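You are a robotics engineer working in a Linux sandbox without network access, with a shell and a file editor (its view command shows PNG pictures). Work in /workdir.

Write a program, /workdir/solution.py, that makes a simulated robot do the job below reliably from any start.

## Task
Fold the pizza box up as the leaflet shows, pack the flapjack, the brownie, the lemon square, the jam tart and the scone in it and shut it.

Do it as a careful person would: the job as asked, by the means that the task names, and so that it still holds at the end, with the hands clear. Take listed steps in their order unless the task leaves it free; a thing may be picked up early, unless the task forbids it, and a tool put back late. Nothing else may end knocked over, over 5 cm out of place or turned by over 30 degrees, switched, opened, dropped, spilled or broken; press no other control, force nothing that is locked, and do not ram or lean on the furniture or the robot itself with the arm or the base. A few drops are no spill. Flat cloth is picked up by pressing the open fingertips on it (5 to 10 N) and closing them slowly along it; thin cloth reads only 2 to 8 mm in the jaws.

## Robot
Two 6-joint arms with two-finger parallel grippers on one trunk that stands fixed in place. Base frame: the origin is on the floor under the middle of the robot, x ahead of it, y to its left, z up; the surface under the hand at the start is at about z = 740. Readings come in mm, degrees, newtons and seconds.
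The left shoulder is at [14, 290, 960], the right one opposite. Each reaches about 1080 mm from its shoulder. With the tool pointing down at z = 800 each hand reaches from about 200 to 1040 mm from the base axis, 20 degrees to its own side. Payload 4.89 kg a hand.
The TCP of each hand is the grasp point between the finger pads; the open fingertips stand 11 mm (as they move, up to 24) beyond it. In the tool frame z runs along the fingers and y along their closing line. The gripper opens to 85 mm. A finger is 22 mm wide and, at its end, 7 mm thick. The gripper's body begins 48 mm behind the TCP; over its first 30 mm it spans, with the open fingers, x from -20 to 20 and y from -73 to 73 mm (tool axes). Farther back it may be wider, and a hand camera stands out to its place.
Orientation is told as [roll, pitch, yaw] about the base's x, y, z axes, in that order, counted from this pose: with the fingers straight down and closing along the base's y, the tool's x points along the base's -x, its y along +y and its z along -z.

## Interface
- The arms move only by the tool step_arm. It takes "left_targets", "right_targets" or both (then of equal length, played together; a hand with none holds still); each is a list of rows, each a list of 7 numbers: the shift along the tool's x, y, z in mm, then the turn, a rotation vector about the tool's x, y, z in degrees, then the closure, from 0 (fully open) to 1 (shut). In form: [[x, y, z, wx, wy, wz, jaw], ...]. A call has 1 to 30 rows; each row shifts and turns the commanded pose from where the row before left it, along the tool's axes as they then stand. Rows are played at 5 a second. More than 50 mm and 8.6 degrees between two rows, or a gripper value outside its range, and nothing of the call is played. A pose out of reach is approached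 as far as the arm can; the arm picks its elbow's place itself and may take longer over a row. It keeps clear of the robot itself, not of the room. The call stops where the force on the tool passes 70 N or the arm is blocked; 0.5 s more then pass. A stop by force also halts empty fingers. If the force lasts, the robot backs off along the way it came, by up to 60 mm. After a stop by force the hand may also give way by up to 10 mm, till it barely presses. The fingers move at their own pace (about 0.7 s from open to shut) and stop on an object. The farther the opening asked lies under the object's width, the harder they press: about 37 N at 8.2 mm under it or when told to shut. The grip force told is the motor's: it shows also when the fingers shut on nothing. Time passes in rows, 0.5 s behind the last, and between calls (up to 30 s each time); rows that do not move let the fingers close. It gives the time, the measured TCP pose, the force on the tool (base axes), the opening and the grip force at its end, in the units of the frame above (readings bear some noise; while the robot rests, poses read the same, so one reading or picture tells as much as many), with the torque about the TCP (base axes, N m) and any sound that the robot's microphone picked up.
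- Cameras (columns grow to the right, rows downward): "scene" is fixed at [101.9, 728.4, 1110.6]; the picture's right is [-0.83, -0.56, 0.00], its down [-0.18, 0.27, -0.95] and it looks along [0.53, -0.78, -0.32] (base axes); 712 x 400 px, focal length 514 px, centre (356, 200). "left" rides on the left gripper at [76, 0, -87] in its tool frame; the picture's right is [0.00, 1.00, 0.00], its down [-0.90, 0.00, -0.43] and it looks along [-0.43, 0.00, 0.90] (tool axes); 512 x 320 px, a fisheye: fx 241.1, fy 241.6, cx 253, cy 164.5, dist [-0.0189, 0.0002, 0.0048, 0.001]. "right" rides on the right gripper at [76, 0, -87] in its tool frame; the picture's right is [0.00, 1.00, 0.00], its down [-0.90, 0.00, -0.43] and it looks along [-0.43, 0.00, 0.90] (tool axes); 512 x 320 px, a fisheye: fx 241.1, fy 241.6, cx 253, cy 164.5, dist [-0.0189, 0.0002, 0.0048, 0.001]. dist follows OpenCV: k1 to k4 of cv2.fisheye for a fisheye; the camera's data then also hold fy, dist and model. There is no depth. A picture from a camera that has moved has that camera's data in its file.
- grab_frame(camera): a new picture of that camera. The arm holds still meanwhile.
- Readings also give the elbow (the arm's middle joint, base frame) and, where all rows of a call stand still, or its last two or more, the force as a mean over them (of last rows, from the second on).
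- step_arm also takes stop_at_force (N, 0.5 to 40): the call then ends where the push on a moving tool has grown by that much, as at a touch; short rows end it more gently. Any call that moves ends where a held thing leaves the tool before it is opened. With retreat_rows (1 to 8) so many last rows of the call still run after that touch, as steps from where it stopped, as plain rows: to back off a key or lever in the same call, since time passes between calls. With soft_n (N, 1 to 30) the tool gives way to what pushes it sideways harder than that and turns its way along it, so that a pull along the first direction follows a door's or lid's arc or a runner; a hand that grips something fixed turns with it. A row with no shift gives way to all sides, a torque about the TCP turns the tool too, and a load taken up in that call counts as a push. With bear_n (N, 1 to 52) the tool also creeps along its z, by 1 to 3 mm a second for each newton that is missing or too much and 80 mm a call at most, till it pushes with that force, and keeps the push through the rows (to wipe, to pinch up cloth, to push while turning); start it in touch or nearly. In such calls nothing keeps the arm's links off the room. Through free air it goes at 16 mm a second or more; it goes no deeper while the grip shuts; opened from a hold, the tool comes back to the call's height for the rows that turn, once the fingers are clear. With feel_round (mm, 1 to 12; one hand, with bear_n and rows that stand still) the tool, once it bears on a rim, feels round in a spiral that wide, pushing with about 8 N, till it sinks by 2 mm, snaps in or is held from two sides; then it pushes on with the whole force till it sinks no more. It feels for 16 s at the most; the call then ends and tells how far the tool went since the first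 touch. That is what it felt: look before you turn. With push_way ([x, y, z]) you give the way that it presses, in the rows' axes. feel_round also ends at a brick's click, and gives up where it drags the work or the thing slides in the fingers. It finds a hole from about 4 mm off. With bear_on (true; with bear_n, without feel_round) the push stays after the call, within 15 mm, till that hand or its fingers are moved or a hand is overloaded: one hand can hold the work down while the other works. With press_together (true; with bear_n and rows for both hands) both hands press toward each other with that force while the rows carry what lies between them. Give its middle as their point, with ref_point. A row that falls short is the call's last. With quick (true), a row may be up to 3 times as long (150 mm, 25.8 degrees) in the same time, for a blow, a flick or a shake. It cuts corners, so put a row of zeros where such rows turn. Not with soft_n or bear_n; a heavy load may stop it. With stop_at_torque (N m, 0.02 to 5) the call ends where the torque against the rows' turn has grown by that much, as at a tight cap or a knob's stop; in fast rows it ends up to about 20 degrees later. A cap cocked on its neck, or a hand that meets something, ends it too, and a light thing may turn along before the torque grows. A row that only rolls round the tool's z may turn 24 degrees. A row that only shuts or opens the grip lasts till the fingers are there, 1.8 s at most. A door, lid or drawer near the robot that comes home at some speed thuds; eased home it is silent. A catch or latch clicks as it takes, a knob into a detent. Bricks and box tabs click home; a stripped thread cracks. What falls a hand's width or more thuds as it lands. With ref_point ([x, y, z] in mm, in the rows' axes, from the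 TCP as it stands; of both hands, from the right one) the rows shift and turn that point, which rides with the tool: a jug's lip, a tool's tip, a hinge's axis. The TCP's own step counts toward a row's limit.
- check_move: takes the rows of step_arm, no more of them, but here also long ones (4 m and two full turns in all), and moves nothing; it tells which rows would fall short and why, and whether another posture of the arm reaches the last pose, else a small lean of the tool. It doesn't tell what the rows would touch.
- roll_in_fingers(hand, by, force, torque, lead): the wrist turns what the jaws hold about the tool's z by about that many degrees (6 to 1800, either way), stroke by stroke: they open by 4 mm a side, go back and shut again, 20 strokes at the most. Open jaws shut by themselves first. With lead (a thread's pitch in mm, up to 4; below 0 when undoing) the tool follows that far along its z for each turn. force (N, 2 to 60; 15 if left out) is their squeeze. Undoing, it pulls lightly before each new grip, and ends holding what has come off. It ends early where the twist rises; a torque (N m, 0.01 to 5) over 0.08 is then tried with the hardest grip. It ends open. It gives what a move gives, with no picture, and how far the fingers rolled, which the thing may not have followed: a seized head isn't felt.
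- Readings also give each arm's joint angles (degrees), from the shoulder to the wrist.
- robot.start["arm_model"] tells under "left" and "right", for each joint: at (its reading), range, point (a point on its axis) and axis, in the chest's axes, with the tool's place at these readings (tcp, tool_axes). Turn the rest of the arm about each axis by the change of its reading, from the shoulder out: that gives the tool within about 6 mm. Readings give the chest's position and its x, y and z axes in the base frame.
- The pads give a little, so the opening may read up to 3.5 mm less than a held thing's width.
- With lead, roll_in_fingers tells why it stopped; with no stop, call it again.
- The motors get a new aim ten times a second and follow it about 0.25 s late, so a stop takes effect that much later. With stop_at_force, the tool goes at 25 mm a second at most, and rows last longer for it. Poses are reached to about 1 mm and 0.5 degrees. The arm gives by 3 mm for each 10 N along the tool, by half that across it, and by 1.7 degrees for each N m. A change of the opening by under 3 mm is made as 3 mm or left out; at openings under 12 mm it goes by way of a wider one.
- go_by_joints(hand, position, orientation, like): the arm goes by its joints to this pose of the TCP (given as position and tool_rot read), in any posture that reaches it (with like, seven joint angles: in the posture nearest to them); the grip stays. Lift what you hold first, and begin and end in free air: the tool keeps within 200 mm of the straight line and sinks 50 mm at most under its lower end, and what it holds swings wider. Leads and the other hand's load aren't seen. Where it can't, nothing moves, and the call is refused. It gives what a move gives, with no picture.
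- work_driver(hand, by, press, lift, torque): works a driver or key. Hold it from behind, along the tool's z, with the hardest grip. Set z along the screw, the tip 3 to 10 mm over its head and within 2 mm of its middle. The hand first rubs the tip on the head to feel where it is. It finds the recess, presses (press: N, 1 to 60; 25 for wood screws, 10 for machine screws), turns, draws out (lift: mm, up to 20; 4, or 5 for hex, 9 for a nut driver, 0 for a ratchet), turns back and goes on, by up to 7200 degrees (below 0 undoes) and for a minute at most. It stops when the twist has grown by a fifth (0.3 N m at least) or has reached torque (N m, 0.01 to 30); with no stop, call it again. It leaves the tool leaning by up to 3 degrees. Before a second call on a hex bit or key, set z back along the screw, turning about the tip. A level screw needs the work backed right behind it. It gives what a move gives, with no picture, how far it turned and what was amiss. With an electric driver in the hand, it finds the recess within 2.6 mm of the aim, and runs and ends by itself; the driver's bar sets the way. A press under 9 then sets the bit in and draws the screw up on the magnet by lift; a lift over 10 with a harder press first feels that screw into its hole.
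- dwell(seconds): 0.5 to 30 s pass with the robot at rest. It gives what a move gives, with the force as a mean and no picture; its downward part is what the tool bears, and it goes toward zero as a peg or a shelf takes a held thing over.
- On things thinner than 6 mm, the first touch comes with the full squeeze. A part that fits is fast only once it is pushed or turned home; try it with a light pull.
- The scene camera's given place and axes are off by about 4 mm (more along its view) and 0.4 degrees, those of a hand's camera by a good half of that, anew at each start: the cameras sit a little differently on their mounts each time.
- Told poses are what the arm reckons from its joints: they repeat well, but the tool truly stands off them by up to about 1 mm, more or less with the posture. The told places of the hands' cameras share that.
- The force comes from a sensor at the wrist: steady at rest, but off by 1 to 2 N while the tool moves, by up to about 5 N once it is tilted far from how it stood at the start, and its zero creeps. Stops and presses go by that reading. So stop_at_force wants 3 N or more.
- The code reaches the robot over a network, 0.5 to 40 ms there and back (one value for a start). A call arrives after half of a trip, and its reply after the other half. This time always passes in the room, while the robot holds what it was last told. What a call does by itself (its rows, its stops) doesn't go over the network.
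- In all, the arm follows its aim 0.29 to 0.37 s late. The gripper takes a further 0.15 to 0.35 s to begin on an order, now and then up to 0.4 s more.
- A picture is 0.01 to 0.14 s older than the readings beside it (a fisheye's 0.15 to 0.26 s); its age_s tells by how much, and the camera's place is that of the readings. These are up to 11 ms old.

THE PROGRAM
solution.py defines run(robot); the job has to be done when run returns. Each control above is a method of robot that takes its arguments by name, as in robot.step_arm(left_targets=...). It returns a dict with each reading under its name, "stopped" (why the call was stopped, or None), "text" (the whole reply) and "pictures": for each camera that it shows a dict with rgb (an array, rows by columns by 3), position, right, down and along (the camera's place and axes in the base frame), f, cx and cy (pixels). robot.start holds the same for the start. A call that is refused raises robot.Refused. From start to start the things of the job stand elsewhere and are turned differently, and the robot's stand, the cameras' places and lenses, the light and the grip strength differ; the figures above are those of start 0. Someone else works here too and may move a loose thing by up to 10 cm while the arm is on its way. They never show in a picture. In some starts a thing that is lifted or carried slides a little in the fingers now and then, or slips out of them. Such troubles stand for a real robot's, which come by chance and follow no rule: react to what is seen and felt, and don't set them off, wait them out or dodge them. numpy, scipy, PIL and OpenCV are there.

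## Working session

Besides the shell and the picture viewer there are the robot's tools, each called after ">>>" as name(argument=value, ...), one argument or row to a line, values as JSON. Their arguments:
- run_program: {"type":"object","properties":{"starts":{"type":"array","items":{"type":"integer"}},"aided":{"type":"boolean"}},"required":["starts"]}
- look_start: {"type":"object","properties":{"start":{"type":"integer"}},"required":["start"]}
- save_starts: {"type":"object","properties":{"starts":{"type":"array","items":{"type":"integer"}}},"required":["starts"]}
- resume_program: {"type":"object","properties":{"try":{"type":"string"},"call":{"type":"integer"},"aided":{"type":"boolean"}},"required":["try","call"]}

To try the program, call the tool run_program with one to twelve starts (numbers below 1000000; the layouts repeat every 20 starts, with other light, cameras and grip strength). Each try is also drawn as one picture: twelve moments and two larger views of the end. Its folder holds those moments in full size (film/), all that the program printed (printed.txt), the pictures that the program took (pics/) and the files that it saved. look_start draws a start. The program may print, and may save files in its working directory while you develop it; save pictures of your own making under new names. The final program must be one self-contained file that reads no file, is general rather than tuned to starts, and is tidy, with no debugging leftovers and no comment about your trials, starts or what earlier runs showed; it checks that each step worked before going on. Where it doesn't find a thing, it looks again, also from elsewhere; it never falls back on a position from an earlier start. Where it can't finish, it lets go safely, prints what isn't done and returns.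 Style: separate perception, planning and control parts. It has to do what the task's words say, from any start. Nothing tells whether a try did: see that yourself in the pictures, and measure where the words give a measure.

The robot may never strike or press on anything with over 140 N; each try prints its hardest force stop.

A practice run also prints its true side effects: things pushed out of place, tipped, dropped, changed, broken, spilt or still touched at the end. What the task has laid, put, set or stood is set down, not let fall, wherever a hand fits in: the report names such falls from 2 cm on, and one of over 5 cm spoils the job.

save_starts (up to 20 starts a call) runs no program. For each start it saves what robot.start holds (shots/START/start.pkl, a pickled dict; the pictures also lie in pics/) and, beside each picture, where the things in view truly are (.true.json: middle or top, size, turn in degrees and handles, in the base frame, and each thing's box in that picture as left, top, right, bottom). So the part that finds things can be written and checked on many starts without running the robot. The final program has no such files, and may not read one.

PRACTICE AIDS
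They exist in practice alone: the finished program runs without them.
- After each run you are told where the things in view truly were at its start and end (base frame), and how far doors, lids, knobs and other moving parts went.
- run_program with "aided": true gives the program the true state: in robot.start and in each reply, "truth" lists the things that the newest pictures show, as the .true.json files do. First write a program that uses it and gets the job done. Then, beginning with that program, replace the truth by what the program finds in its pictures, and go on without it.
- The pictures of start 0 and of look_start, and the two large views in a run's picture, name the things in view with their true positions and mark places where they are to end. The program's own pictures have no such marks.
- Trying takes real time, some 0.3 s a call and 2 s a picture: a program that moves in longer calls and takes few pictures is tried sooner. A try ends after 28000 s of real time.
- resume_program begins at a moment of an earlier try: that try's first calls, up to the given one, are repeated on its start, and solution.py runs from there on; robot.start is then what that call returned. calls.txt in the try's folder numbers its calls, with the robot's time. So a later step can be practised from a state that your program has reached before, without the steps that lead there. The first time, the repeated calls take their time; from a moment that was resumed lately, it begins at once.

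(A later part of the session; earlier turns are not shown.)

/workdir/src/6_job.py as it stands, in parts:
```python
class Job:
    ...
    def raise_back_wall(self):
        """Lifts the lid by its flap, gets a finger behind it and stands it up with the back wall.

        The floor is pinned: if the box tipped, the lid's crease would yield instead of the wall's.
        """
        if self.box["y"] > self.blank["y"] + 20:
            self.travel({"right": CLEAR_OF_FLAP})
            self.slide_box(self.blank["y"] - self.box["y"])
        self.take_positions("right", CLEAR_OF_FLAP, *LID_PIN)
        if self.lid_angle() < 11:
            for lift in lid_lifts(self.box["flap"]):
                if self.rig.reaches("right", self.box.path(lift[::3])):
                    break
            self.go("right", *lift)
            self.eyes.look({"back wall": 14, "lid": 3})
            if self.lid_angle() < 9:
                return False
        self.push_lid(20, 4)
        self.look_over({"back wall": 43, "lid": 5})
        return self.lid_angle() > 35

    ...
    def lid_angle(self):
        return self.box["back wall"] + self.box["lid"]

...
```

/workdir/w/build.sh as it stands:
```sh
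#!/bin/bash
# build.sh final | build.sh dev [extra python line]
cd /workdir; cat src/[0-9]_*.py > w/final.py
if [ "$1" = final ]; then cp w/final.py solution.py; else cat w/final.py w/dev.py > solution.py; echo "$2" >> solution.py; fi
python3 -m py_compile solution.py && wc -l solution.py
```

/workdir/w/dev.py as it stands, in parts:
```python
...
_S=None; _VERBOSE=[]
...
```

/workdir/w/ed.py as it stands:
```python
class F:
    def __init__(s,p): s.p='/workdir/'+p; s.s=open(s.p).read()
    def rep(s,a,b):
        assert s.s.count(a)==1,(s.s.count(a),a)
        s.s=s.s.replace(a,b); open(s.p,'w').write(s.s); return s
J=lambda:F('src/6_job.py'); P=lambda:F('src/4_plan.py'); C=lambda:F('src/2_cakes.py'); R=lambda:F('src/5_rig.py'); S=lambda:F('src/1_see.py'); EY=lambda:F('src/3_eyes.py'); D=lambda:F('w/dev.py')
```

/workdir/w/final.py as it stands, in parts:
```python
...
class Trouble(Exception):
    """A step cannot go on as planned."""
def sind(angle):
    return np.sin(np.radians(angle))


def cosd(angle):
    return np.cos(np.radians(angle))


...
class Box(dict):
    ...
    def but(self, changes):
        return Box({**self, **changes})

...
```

```bash
cd /workdir/w; OMP_NUM_THREADS=1 python3 -u dry.py > dry.txt 2>&1; wc -l dry.txt; cut -c1-120 dry.txt | grep -v "^[0-9]* 5[0-9][0-9] r.* p6 $"
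```

```text
39 dry.txt
fold the far side up | arms 29 link-1/link1  L[75  3 37] R[-26 -29  14] s1
fold the near side up | arms 20 link-1/link-1  L[27 31 15] R[-69   1  37] s9
turn the far front ear in | arms 23 link-1/palm T L[27 31 99] R[-57 -17 103] s0
crease the inner wall | arms 23 palm/link1  L[ 2 73 21] R[  4 -28  14] s1
lift the front wall | arms 38 palm/palm  L[ 1 93 86] R[  4 -28  14] s0
roll the front wall over and latch it | arms 21 body/link-1  L[-20  88  36] R[58 72 87] s18
turn the far back ear in | card -1 llink1[ 3. 25. 18.] s7
turn the near back ear in | card -1 llink1[ 3. 25. 18.] s7
crease the near wing | arms 22 palm/palm  L[  44 -184   15] R[ -56 -214   32] s1 | card -1 llink1[ 3. 25. 18.] s7
crease the far wing | arms 22 palm/palm  L[ -32 -185   15] R[  69 -212   32] s0
crease the flap | arms 18 palm/palm  L[  16 -184   15] R[ -41 -240   17] s1
raise the back wall | arms 27 w2/w3  L[ 3 22 15] R[   0 -200  184] s1 | card 2 lbody[ 3. 22. 15.] s0
pack the flapjack | leaflet 2 palm s12
pack the brownie | card 4 rlink1[49. 32. 27.] s0
pack the lemon square | card 4 rlink1[-44.  30.  27.] s17
pack the jam tart | card 2 rlink-1[  52. -132.   27.] s9
pack the scone | card 1 rlink-1[-43. -34.  27.] s4
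tuck the wings in | card -8 rlink1[-70. -46. 156.] s7
press the lid shut | card -0 lpad1[  4. -54. 118.] s9
```

```bash
cd /workdir/w; cat >> dev.py <<'E'
_STRESS=False; _ach0=_ach
def _ach(self,name,step):
    if not _STRESS or not self.blank: return _ach0(self,name,step)
    first=[1]; rng=np.random.default_rng(_S.n)
    def s():
        if first:
            first.pop(); a=rng.uniform(0,360); b=self.box; self.eyes.box=b.but({'x':b['x']+100*cosd(a),'y':b['y']+100*sind(a),'yaw':b['yaw']+rng.uniform(-20,20)}); raise Trouble('F')
        return step()
    return _ach0(self,name,s)
_print=print
def print(*a,**k):
    if not(a and isinstance(a[0],str) and a[0].endswith('go: F.')): _print(*a,**k)
E
./build.sh dev "_STRESS=True"
```

```text
1784 solution.py
```

>>> run_program(
  starts=[1008,141,157],
  aided=true,
)

```text
start 1008: the program ran to its end; ended at 909 s after 737 calls; force stops 0; side effects: none; picture: runs/080_start1008/film.png
truly, at the start (base frame, mm): pizza box middle [495.0, 150.0, 741.0], turned -180.0 degrees; flapjack middle [534.0, -290.0, 753.0], turned -66.0 degrees; pizza box inside top [495.0, 148.0, 743.0], turned -180.0 degrees; brownie middle [522.0, -360.0, 754.0], turned -60.0 degrees; lemon square middle [454.0, -343.0, 754.0], turned -54.0 degrees; jam tart middle [443.0, -413.0, 753.0], turned -48.0 degrees; scone middle [374.0, -396.0, 754.0], turned -42.0 degrees; cake tray middle [468.0, -364.0, 746.0], turned 124.0 degrees; box leaflet middle [783.0, 20.0, 873.0], turned -91.0 degrees; pizza box left back ear middle [605.0, 35.0, 741.0], turned to 0.0 degrees (shut 90.0, open 0.0); pizza box back wall middle [495.0, 34.0, 741.0], turned to -0.0 degrees (shut 90.0, open 0.0); pizza box lid flap middle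 [495.0, -182.0, 741.0], turned to 0.0 degrees (shut 90.0, open 0.0); pizza box left lid wing middle [596.0, -80.0, 741.0], turned to 0.0 degrees (shut 90.0, open 0.0); pizza box lid middle [495.0, -76.0, 741.0], turned to 0.0 degrees (shut 90.0, open 0.0); pizza box left side middle [606.0, 150.0, 741.0], turned to 0.0 degrees (shut 90.0, open 0.0); pizza box right back ear middle [385.0, 35.0, 741.0], turned to 0.0 degrees (shut 90.0, open 0.0)
truly, at the end (base frame, mm): pizza box inside top [513.0, 151.0, 743.0], turned -177.0 degrees; pizza box wall top middle [508.0, 241.0, 790.0], turned to 79.3 degrees (shut 90.0, open 0.0); pizza box front wall middle [508.0, 244.0, 766.0], turned to 89.5 degrees (shut 90.0, open 0.0); pizza box inner wall middle [508.0, 237.0, 767.0], turned to 99.7 degrees (shut 90.0, open 0.0); pizza box lid flap middle [508.0, 230.0, 769.0], turned to 101.8 degrees (shut 90.0, open 0.0); pizza box lid middle [513.0, 148.0, 789.0], turned to 89.7 degrees (shut 90.0, open 0.0); pizza box back wall middle [518.0, 61.0, 766.0], turned to 90.7 degrees (shut 90.0, open 0.0); pizza box left lid wing middle [596.0, 156.0, 770.0], turned to 87.7 degrees (shut 90.0, open 0.0); pizza box left side middle [600.0, 158.0, 766.0], turned to 89.2 degrees (shut 90.0, open 0.0); pizza box right lid wing middle [430.0, 146.0, 770.0], turned to 87.7 degrees (shut 90.0, open 0.0); box leaflet middle [783.0, 20.0, 873.0], turned -91.0 degrees; pizza box right side middle [426.0, 147.0, 766.0], turned to 89.2 degrees (shut 90.0, open 0.0); cake tray middle [468.0, -365.0, 746.0], turned 124.0 degrees
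truly, parts that move: pizza box left back ear turns from 90 (shut) to 0 (open) degrees: 0 at the start, -20.2 to 164.8 on the way, 97.8 at the end; pizza box back wall turns from 90 (shut) to 0 (open) degrees: -0 at the start, -0.1 to 90.7 on the way, 90.7 at the end; pizza box lid flap turns from 90 (shut) to 0 (open) degrees: 0 at the start, 0 to 172 on the way, 101.8 at the end; pizza box left lid wing turns from 90 (shut) to 0 (open) degrees: 0 at the start, 0 to 102.8 on the way, 87.7 at the end; pizza box lid turns from 90 (shut) to 0 (open) degrees: 0 at the start, -0.6 to 89.7 on the way, 89.7 at the end; pizza box left side turns from 90 (shut) to 0 (open) degrees: 0 at the start, 0 to 143.3 on the way, 89.2 at the end; pizza box right back ear turns from 90 (shut) to 0 (open) degrees: 0 at the start, -25.5 to 160.2 on the way, 92.1 at the end; pizza box front wall turns from 90 (shut) to 0 (open) degrees: -0 at the start, -0 to 90.6 on the way, 89.5 at the end
[19,  L 26  BW -1/-0 L 1/0 
  L 53  FS 83/85 
== fold the near side up [53,  L 60  BW -1/-0 L 1/-0 
  L 87  NS 86/87 
== turn the far front ear in [87,  L 94  BW -0/-0 L 0/-0 
  L 114  FS 77/78 FFE 84/83 
== turn the near front ear in [114,  L 121  BW -1/-0 L 1/-0 
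  L 141  NS 79/79 NFE 78/84 
== crease the inner wall [141,  L 148  BW -1/-0 L 1/-0 
  L 175  IW 87/86 
== lift the front wall [175,  L 182  BW -0/-0 L 1/-0 
  L 201  FW 20/22 IW 87/85 
== roll the front wall over and latch it [201,  L 208  BW -1/-0 L 1/-0 
   NOTE 223 row 10 (left hand): left; 
   NOTE 234 heard: click, click
   press 31N True
== turn the far back ear in [237,  L 244  BW -1/0 L 1/-0 
  L 265  FS 84/89 FBE 96/98 
== turn the near back ear in [265,  L 272  BW -0/0 L 0/-0 
  L 293  NS 87/89 NBE 90/95 
== crease the near wing [293,  L 300  BW -0/0 L 0/-0 
  L 326  NWg 45/46 
== crease the far wing [326,  L 333  BW -1/-0 L 1/0 
  L 359  FWg 46/45 
== make room for a finger before the flap [359,  L 366  BW -3/-0 L 3/0 
   NOTE 381 row 12 (right hand): the force on the tool changed by as much as was asked; the commanded pose now lies on th
== crease the flap [410,  L 417  BW -3/-0 L 4/0 
  L 444  F 101/102 
== raise the back wall [444,  L 451  BW -2/-0 L 2/0 
  L 484  BW 12/0 L 5/-1 
  L 492  BW 34/39 L 10/18 
== push the box to where both hands can work on it [492,  L 499  BW 34/39 L 11/18 
== bend the lid over [499,  L 506  BW 34/39 L 10/18 
  L 522  BW 40/39 L 32/28 FWg 39/38 NWg 42/38 
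== pack the flapjack [522,  L 529  BW 42/39 L 29/28 
 0.70 == pack the brownie [557,  L 564  BW 42/46 L 29/28 
 0.76 == pack the lemon square [585,  L 592  BW 41/46 L 30/28 
 0.63    NOTE 605 row 2 (right hand): left; 
== pack the jam tart [614,  L 621  BW 42/46 L 30/28 
 0.72 == pack the scone [645,  L 652  BW 41/46 L 30/28 
 0.68 == see that all cakes lie in the box [676,  L 683  BW 42/46 L 29/28 
== tuck the wings in [690,  L 697  BW 41/46 L 30/28 
  L 701  BW 41/46 L 30/28 FWg 40/38 NWg 43/38 
  L 707  BW 45/46 L 27/28 FWg 38/38 NWg 42/38 
  L 714  BW 70/45 L 53/48 
  L 722  BW 89/90 L 72/72 NBE 83/92 
== press the lid shut [722,  L 729  BW 89/90 L 73/72 
  L 737  BW 88/91 L 88/90 FWg 88/88 NBE 83/92 NWg 86/88 
The box is folded, packed and shut.
END 737 908s X=513 Y=152 Y=3 FW=90 WT=79 IW=100 BW=91 L=90 F=102 FS=89 FFE=90 FBE=98 FWg=88 NS=89 NFE=90 NBE=92 NWg=88
  cakes [-0. -5. 12.] [45. 32. 13.] [-49.  31.  13.] [ 46. -34.  12.] [-49. -36.  13.]
  pose err mean [0.2 1.4 0.3] sd [0.5 0.7 0.3]

start 141: the program ran to its end; ended at 897 s after 711 calls; force stops 0; side effects: none; picture: runs/080_start141/film.png
truly, at the start (base frame, mm): pizza box middle [445.0, 350.0, 741.0], turned 180.0 degrees; flapjack middle [421.0, -116.0, 753.0], turned 45.0 degrees; pizza box inside top [445.0, 348.0, 743.0], turned 180.0 degrees; brownie middle [491.0, -101.0, 754.0], turned 51.0 degrees; lemon square middle [500.0, -171.0, 754.0], turned 57.0 degrees; jam tart middle [569.0, -156.0, 753.0], turned 63.0 degrees; scone middle [579.0, -226.0, 754.0], turned 69.0 degrees; box leaflet middle [733.0, 233.0, 873.0], turned -92.0 degrees; cake tray middle [515.0, -150.0, 746.0], turned -125.0 degrees; pizza box left side middle [556.0, 350.0, 741.0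], turned to 0.0 degrees (shut 90.0, open 0.0); pizza box left back ear middle [555.0, 234.0, 741.0], turned to 0.0 degrees (shut 90.0, open 0.0); pizza box back wall middle [445.0, 234.0, 741.0], turned to -0.0 degrees (shut 90.0, open 0.0); pizza box left front ear middle [556.0, 467.0, 741.0], turned to -0.0 degrees (shut 90.0, open 0.0); pizza box left lid wing middle [546.0, 120.0, 741.0], turned to 0.0 degrees (shut 90.0, open 0.0); pizza box front wall middle [445.0, 465.0, 741.0], turned to -0.0 degrees (shut 90.0, open 0.0); pizza box lid middle [445.0, 123.0, 741.0], turned to 0.0 degrees (shut 90.0, open 0.0)
truly, at the end (base frame, mm): pizza box inside top [459.0, 249.0, 743.0], turned -180.0 degrees; pizza box wall top middle [459.0, 339.0, 790.0], turned to 88.6 degrees (shut 90.0, open 0.0); pizza box front wall middle [459.0, 342.0, 766.0], turned to 89.4 degrees (shut 90.0, open 0.0); pizza box inner wall middle [459.0, 335.0, 766.0], turned to 90.6 degrees (shut 90.0, open 0.0); pizza box lid flap middle [459.0, 329.0, 767.0], turned to 99.8 degrees (shut 90.0, open 0.0); pizza box lid middle [459.0, 246.0, 788.0], turned to 90.3 degrees (shut 90.0, open 0.0); pizza box back wall middle [460.0, 159.0, 766.0], turned to 90.7 degrees (shut 90.0, open 0.0); pizza box left lid wing middle [542.0, 249.0, 769.0], turned to 87.7 degrees (shut 90.0, open 0.0); pizza box left side middle [546.0, 251.0, 766.0], turned to 89.3 degrees (shut 90.0, open 0.0); pizza box right lid wing middle [377.0, 249.0, 769.0], turned to 87.7 degrees (shut 90.0, open 0.0); pizza box right side middle [373.0, 250.0, 766.0], turned to 89.3 degrees (shut 90.0, open 0.0); cake tray middle [515.0, -150.0, 746.0], turned -125.0 degrees; box leaflet middle [733.0, 233.0, 873.0],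 turned -92.0 degrees
truly, parts that move: pizza box left side turns from 90 (shut) to 0 (open) degrees: 0 at the start, 0 to 145 on the way, 89.3 at the end; pizza box left back ear turns from 90 (shut) to 0 (open) degrees: 0 at the start, -24.8 to 161.2 on the way, 95.6 at the end; pizza box back wall turns from 90 (shut) to 0 (open) degrees: -0 at the start, -0.8 to 90.8 on the way, 90.7 at the end; pizza box left front ear turns from 90 (shut) to 0 (open) degrees: -0 at the start, -24.8 to 157.5 on the way, 89.6 at the end; pizza box left lid wing turns from 90 (shut) to 0 (open) degrees: 0 at the start, 0 to 106 on the way, 87.7 at the end; pizza box front wall turns from 90 (shut) to 0 (open) degrees: -0 at the start, -0 to 90.6 on the way, 89.4 at the end; pizza box lid turns from 90 (shut) to 0 (open) degrees: 0 at the start, -0.4 to 90.3 on the way, 90.3 at the end; pizza box wall top turns from 90 (shut) to 0 (open) degrees: -0 at the start, -0.8 to 90.2 on the way, 88.6 at the end
  FS 80/80 FFE 84/84 
== turn the near front ear in [114,  L 121  BW -1/0 L 1/-0 
  L 141  NS 78/78 NFE 84/85 
== crease the inner wall [141,  L 148  BW -1/0 L 1/-0 
  L 175  IW 87/86 
== lift the front wall [175,  L 182  BW -1/-0 L 1/0 
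  L 201  FW 18/21 IW 89/86 
== roll the front wall over and latch it [201,  L 208  BW -1/-0 L 1/0 
   NOTE 235 heard: click, click
   press 40N True
== turn the far back ear in [238,  L 245  BW -1/-0 L 1/0 
  L 266  FS 86/89 FBE 94/96 
== turn the near back ear in [266,  L 273  BW -1/-0 L 1/0 
  L 294  NS 88/89 NBE 90/98 
== crease the near wing [294,  L 301  BW -0/-0 L 0/0 NBE 90/98 
  L 327  NBE 90/97 NWg 44/45 
== crease the far wing [327,  L 334  BW -1/-0 L 1/0 NBE 90/97 
  L 360  FWg 48/46 NBE 90/97 
== make room for a finger before the flap [360,  L 367  BW -2/-0 L 3/0 NBE 90/97 
== crease the flap [383,  L 390  BW -2/-0 L 3/0 NBE 90/97 
  L 417  F 101/102 NBE 90/97 
== raise the back wall [417,  L 424  BW -1/-0 L 0/0 NBE 90/97 
 short  L 445  BW 11/0 L 9/-0 NBE 90/97 
  L 453  BW 33/38 L 8/15 NBE 90/97 
== push the box to where both hands can work on it [453,  L 460  BW 32/38 L 10/15 NBE 90/97 
== bend the lid over [472,  L 479  BW 31/34 L 4/0 
  L 495  BW 39/34 L 34/28 FWg 37/37 NBE 90/98 NWg 40/37 
== pack the flapjack [495,  L 502  BW 37/34 L 36/28 NBE 90/98 
  C 505 jam t r240 [-10.7   0.2] 0.59
  C 508 jam t r240 [-9.2 -3. ] 0.61
 0.66 == pack the brownie [530,  L 537  BW 36/45 L 38/28 NBE 90/98 
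 0.77 == pack the lemon square [558,  L 565  BW 36/45 L 38/28 NBE 90/98 
 0.70    NOTE 577 row 1 (right hand): left; 
== pack the jam tart [590,  L 597  BW 36/45 L 39/28 NBE 90/98 
 0.70    NOTE 609 row 1 (right hand): left; 
== pack the scone [619,  L 626  BW 36/45 L 37/28 NBE 90/98 
 0.62 == see that all cakes lie in the box [650,  L 657  BW 36/45 L 38/28 NBE 90/97 
== tuck the wings in [664,  L 671  BW 35/45 L 38/28 NBE 90/97 
  L 675  BW 36/45 L 38/28 FWg 39/37 NBE 90/97 NWg 42/37 
  L 681  BW 41/45 L 30/28 FWg 36/37 NBE 90/97 NWg 40/37 
  L 688  BW 69/44 L 51/48 NBE 90/97 
  L 696  BW 89/91 L 73/72 NBE 83/97 
== press the lid shut [696,  L 703  BW 89/91 L 70/72 NBE 88/97 
  L 711  BW 88/91 L 90/90 FWg 88/88 NBE 82/97 NWg 88/88 
The box is folded, packed and shut.
END 711 897s X=459 Y=251 Y=0 FW=89 WT=89 IW=91 BW=91 L=90 F=100 FS=89 FFE=90 FBE=96 FWg=88 NS=89 NFE=90 NBE=97 NWg=88
  cakes [ 0. -1. 12.] [47. 30. 13.] [-48.  30.  13.] [ 48. -34.  12.] [-47. -35.  13.]
  pose err mean [-1.5  0.6  0. ] sd [0.5 0.8 0.4]

start 157: the program ran to its end; ended at 891 s after 705 calls; force stops 0; side effects: none; picture: runs/080_start157/film.png
truly, at the start (base frame, mm): pizza box middle [595.0, 250.0, 741.0], turned 180.0 degrees; flapjack middle [458.0, -187.0, 753.0], turned 12.0 degrees; pizza box inside top [595.0, 248.0, 743.0], turned 180.0 degrees; brownie middle [524.0, -213.0, 754.0], turned 18.0 degrees; lemon square middle [493.0, -277.0, 754.0], turned 24.0 degrees; jam tart middle [559.0, -302.0, 753.0], turned 30.0 degrees; scone middle [529.0, -366.0, 754.0], turned 36.0 degrees; cake tray middle [517.0, -267.0, 746.0], turned -158.0 degrees; pizza box back wall middle [595.0, 134.0, 741.0], turned to -0.0 degrees (shut 90.0, open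 0.0); pizza box right back ear middle [485.0, 134.0, 741.0], turned to 0.0 degrees (shut 90.0, open 0.0); pizza box right side middle [484.0, 250.0, 741.0], turned to 0.0 degrees (shut 90.0, open 0.0); pizza box lid middle [595.0, 23.0, 741.0], turned to 0.0 degrees (shut 90.0, open 0.0); pizza box right lid wing middle [494.0, 20.0, 741.0], turned to 0.0 degrees (shut 90.0, open 0.0); pizza box left back ear middle [705.0, 134.0, 741.0], turned to 0.0 degrees (shut 90.0, open 0.0); pizza box lid flap middle [595.0, -83.0, 741.0], turned to 0.0 degrees (shut 90.0, open 0.0); pizza box left side middle [706.0, 250.0, 741.0], turned to 0.0 degrees (shut 90.0, open 0.0)
truly, at the end (base frame, mm): pizza box inside top [608.0, 255.0, 743.0], turned 179.0 degrees; pizza box wall top middle [610.0, 345.0, 790.0], turned to 78.8 degrees (shut 90.0, open 0.0); pizza box front wall middle [610.0, 348.0, 766.0], turned to 89.5 degrees (shut 90.0, open 0.0); pizza box inner wall middle [610.0, 341.0, 767.0], turned to 100.2 degrees (shut 90.0, open 0.0); pizza box lid flap middle [610.0, 334.0, 769.0], turned to 101.8 degrees (shut 90.0, open 0.0); pizza box lid middle [608.0, 252.0, 789.0], turned to 89.7 degrees (shut 90.0, open 0.0); pizza box back wall middle [606.0, 165.0, 766.0], turned to 90.7 degrees (shut 90.0, open 0.0); pizza box left lid wing middle [691.0, 253.0, 770.0], turned to 87.7 degrees (shut 90.0, open 0.0); pizza box left side middle [695.0, 254.0, 766.0], turned to 89.2 degrees (shut 90.0, open 0.0); pizza box right lid wing middle [525.0, 257.0, 770.0], turned to 87.7 degrees (shut 90.0, open 0.0); pizza box right side middle [521.0, 258.0, 766.0], turned to 89.2 degrees (shut 90.0, open 0.0); box leaflet middle [894.0, 137.0, 873.0], turned -95.0 degrees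; cake tray middle [517.0, -267.0, 746.0], turned -158.0 degrees
truly, parts that move: pizza box back wall turns from 90 (shut) to 0 (open) degrees: -0 at the start, -1.7 to 90.8 on the way, 90.7 at the end; pizza box right back ear turns from 90 (shut) to 0 (open) degrees: 0 at the start, -21.8 to 164 on the way, 97.3 at the end; pizza box right side turns from 90 (shut) to 0 (open) degrees: 0 at the start, 0 to 143.9 on the way, 89.2 at the end; pizza box lid turns from 90 (shut) to 0 (open) degrees: 0 at the start, -0.7 to 89.7 on the way, 89.7 at the end; pizza box right lid wing turns from 90 (shut) to 0 (open) degrees: 0 at the start, 0 to 97.8 on the way, 87.7 at the end; pizza box left back ear turns from 90 (shut) to 0 (open) degrees: 0 at the start, -26.7 to 160.5 on the way, 95.1 at the end; pizza box lid flap turns from 90 (shut) to 0 (open) degrees: 0 at the start, 0 to 172 on the way, 101.8 at the end; pizza box left side turns from 90 (shut) to 0 (open) degrees: 0 at the start, 0 to 145.7 on the way, 89.2 at the end
0 
  L 87  NS 84/86 
== turn the far front ear in [87,  L 94  BW -1/-0 L 1/0 
  L 114  FS 80/80 FFE 84/84 
== turn the near front ear in [114,  L 121  BW -1/0 L 1/-0 
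  L 141  NS 79/79 NFE 87/86 
== crease the inner wall [141,  L 148  BW -1/-0 L 1/-0 
  L 175  IW 86/86 
== lift the front wall [175,  L 182  BW -1/-0 L 1/-0 
  L 201  FW 22/21 IW 87/86 
== roll the front wall over and latch it [201,  L 208  BW -1/0 L 1/-0 
   NOTE 239 heard: click, click
   press 53N True
== turn the far back ear in [242,  L 249  BW -1/-0 L 1/-0 
  L 270  FS 86/89 FBE 95/95 
== turn the near back ear in [270,  L 277  BW -0/0 L 1/0 
  L 298  NS 88/89 NBE 90/97 
== crease the near wing [298,  L 305  BW -0/0 L 1/-0 NBE 90/97 
  L 331  NBE 90/97 NWg 42/44 
  L 338  NBE 90/97 NWg 45/47 
== crease the far wing [338,  L 345  BW -1/-0 L 1/0 NBE 90/97 
  L 371  FWg 49/47 NBE 90/97 
== make room for a finger before the flap [371,  L 378  BW -2/-0 L 2/0 NBE 90/97 
== crease the flap [394,  L 401  BW -2/-0 L 2/0 NBE 90/97 
  L 428  F 100/102 NBE 90/97 
== raise the back wall [428,  L 435  BW -1/-0 L 0/0 NBE 90/97 
  L 455  BW 10/0 L 3/-1 
  L 463  BW 41/40 L 8/18 NBE 90/97 
== push the box to where both hands can work on it [463,  L 470  BW 41/40 L 8/18 NBE 90/97 
== bend the lid over [470,  L 477  BW 37/40 L 8/18 NBE 90/97 
  L 493  BW 43/40 L 26/27 FWg 37/38 NBE 90/97 NWg 40/38 
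== pack the flapjack [493,  L 500  BW 44/40 L 25/27 NBE 90/97 
 0.65 == pack the brownie [528,  L 535  BW 44/44 L 25/27 NBE 90/97 
 0.75 == pack the lemon square [556,  L 563  BW 43/43 L 25/27 NBE 90/97 
 0.64 == pack the jam tart [584,  L 591  BW 43/43 L 26/27 NBE 90/97 
 0.71 == pack the scone [615,  L 622  BW 43/43 L 25/27 NBE 90/97 
 0.61    NOTE 634 row 1 (right hand): left; 
== see that all cakes lie in the box [644,  L 651  BW 43/43 L 25/27 NBE 90/97 
== tuck the wings in [658,  L 665  BW 43/43 L 26/27 NBE 90/97 
  L 669  BW 43/43 L 25/27 FWg 35/38 NBE 90/97 NWg 39/38 
  L 675  BW 42/43 L 27/27 FWg 38/38 NBE 90/97 NWg 39/38 
  L 682  BW 68/42 L 54/48 NBE 90/97 
  L 690  BW 89/91 L 71/69 NBE 83/97 
== press the lid shut [690,  L 697  BW 89/91 L 71/69 NBE 86/97 
  L 705  BW 88/91 L 89/90 FWg 88/88 NBE 82/97 NWg 88/88 
The box is folded, packed and shut.
END 705 891s X=608 Y=256 Y=-1 FW=90 WT=79 IW=100 BW=91 L=90 F=102 FS=89 FFE=90 FBE=95 FWg=88 NS=89 NFE=90 NBE=97 NWg=88
  cakes [ 0. -1. 12.] [46. 30. 13.] [-50.  30.  13.] [ 49. -34.  12.] [-48. -34.  13.]
  pose err mean [-1.6  0.3 -0.1] sd [0.5 0.6 0.4]
```

```bash
cd /workdir/w; python3 - <<'E'
from ed import *
s=open('/workdir/src/6_job.py').read()
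if "return self.lid_angle() > 35" in s: J().rep("return self.lid_angle() > 35","return self.lid_angle() > 28")
E
rm -rf src_080; cp -r ../src src_080; ./build.sh final; cd ..; awk 'length>120{print FNR": "length}' solution.py; grep -c "truth\|_STRESS\|pickle" solution.py; diff w/solution_v1.py solution.py; cp solution.py w/solution_v2.py
```

```text
1659 solution.py
0
573a574
>         self.unmeasured = {}                            # likely angles of those that have been moved since
608,612c609,616
<     def look(self, expected=None):
<         """Finds the box again, and measures the creases that should now stand as expected."""
<         expected = expected or {}
<         spread = {"x": 10, "y": 10, "yaw": 3, **self.slack, **dict.fromkeys(expected, 12.0)}
<         for _ in range(3):
---
>     def look(self, expected=None, leeway=25.0):
>         """Finds the box again, and measures the creases that should now stand as expected.
> 
>         A close view can mislead, so a fit beyond `leeway` from the last one is not trusted.
>         """
>         loose = self.unmeasured = {**(expected or {}), **self.unmeasured}
>         spread = {"x": 10, "y": 10, "yaw": 3, **self.slack, **dict.fromkeys(loose, 12.0)}
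>         for _ in range(2):
614c618
<             start = search_box(views, self.box.but({**self.assumed, **expected}), list(expected))
---
>             start = search_box(views, self.box.but({**self.assumed, **loose}), list(loose))
616,618c620,623
<             if max(doubt["x"], doubt["y"]) < 2.0:
<                 self.box = box
<                 self.assume({name: box[name] for name in expected}, 3.0)
---
>             change = max(np.linalg.norm(box.origin - self.box.origin), 3 * abs(box["yaw"] - self.box["yaw"]))
>             if max(doubt["x"], doubt["y"]) < 3.5 and change < leeway:
>                 self.box, self.unmeasured = box, {}
>                 self.assume({name: box[name] for name in loose}, 3.0)
620c625
<         raise Trouble("the box is not to be seen")
---
>         raise Trouble("the box is not to be seen where it was")
709c714
< FLAP = Fold("flap", 41.5, "right", 0, 10, -48, (10, -200), 180, 6, 102, 99)
---
> FLAP = Fold("flap", 41.5, "right", 0, 10, -48, (10, -200), 180, 6, 102, 96)
750c755,756
< ROLL_X = -22.0      # where along the front wall the left hand works, leaving room for the right
---
> ROLL_X = -22.0          # where along the front wall the left hand works, leaving room for the right
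> FRONT_WALL_AJAR = 12.0  # from this angle on a fingertip gets under it
1189a1196,1197
>         """Goes at a step till it has worked. After trouble it first takes stock of the box."""
>         troubled = False
1191a1200,1202
>                 if troubled and self.blank:
>                     self.look_over({crease: self.box[crease] for crease in ("back wall", "lid")})
>                 troubled = False
1197a1209
>                 troubled = True
1209c1221,1222
<                 self.rig.rise(hand, max(20.0, TABLE + 130 - aim.tip[2]))
---
>                 lifted = self.rig.aim[hand].shifted(z=max(20.0, TABLE + 130 - aim.tip[2]))
>                 self.rig.go(hand, within_reach(self.rig.bases[hand], lifted))
1212a1226,1235
>     def park(self, *hands):
>         poses = {hand: within_reach(self.rig.bases[hand], self.blank.pose(PARKED[hand])) for hand in hands}
>         self.rig.travel({hand: pose for hand, pose in poses.items()
>                          if np.linalg.norm(self.rig.aim[hand].tip - pose.tip) > 20}, OVER_LID)
> 
>     def look_over(self, expected=None):
>         """Looks at the box with both hands out of the way. So it is found even if it has been moved."""
>         self.park(*HANDS)
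>         self.eyes.look(expected, leeway=140)
> 
1311a1335,1336
>         if self.box["front wall"] > FRONT_WALL_AJAR:
>             return True
1322c1347
<         return self.eyes.look({"front wall": 24, "inner wall": curl})["front wall"] > 15
---
>         return self.eyes.look({"front wall": 24, "inner wall": curl})["front wall"] > FRONT_WALL_AJAR
1403,1404c1428,1429
<         self.eyes.look({"back wall": 43, "lid": 5})
<         return self.lid_angle() > 35
---
>         self.look_over({"back wall": 43, "lid": 5})
>         return self.lid_angle() > 28
1428d1452
<             self.park("right")
1459,1463d1482
<     def park(self, hand):
<         pose = within_reach(self.rig.bases[hand], self.blank.pose(PARKED[hand]))
<         if np.linalg.norm(self.rig.aim[hand].tip - pose.tip) > 20:
<             self.rig.travel({hand: pose}, OVER_LID)
< 
1563,1565c1582
<         for hand in HANDS:
<             self.park(hand)
<         self.eyes.look()
---
>         self.look_over()
1628c1645
<         return self.lid_angle() > 175 and min(box["far wing"], box["near wing"]) > 60
---
>         return self.lid_angle() > 173 and min(box["far wing"], box["near wing"]) > 60
```

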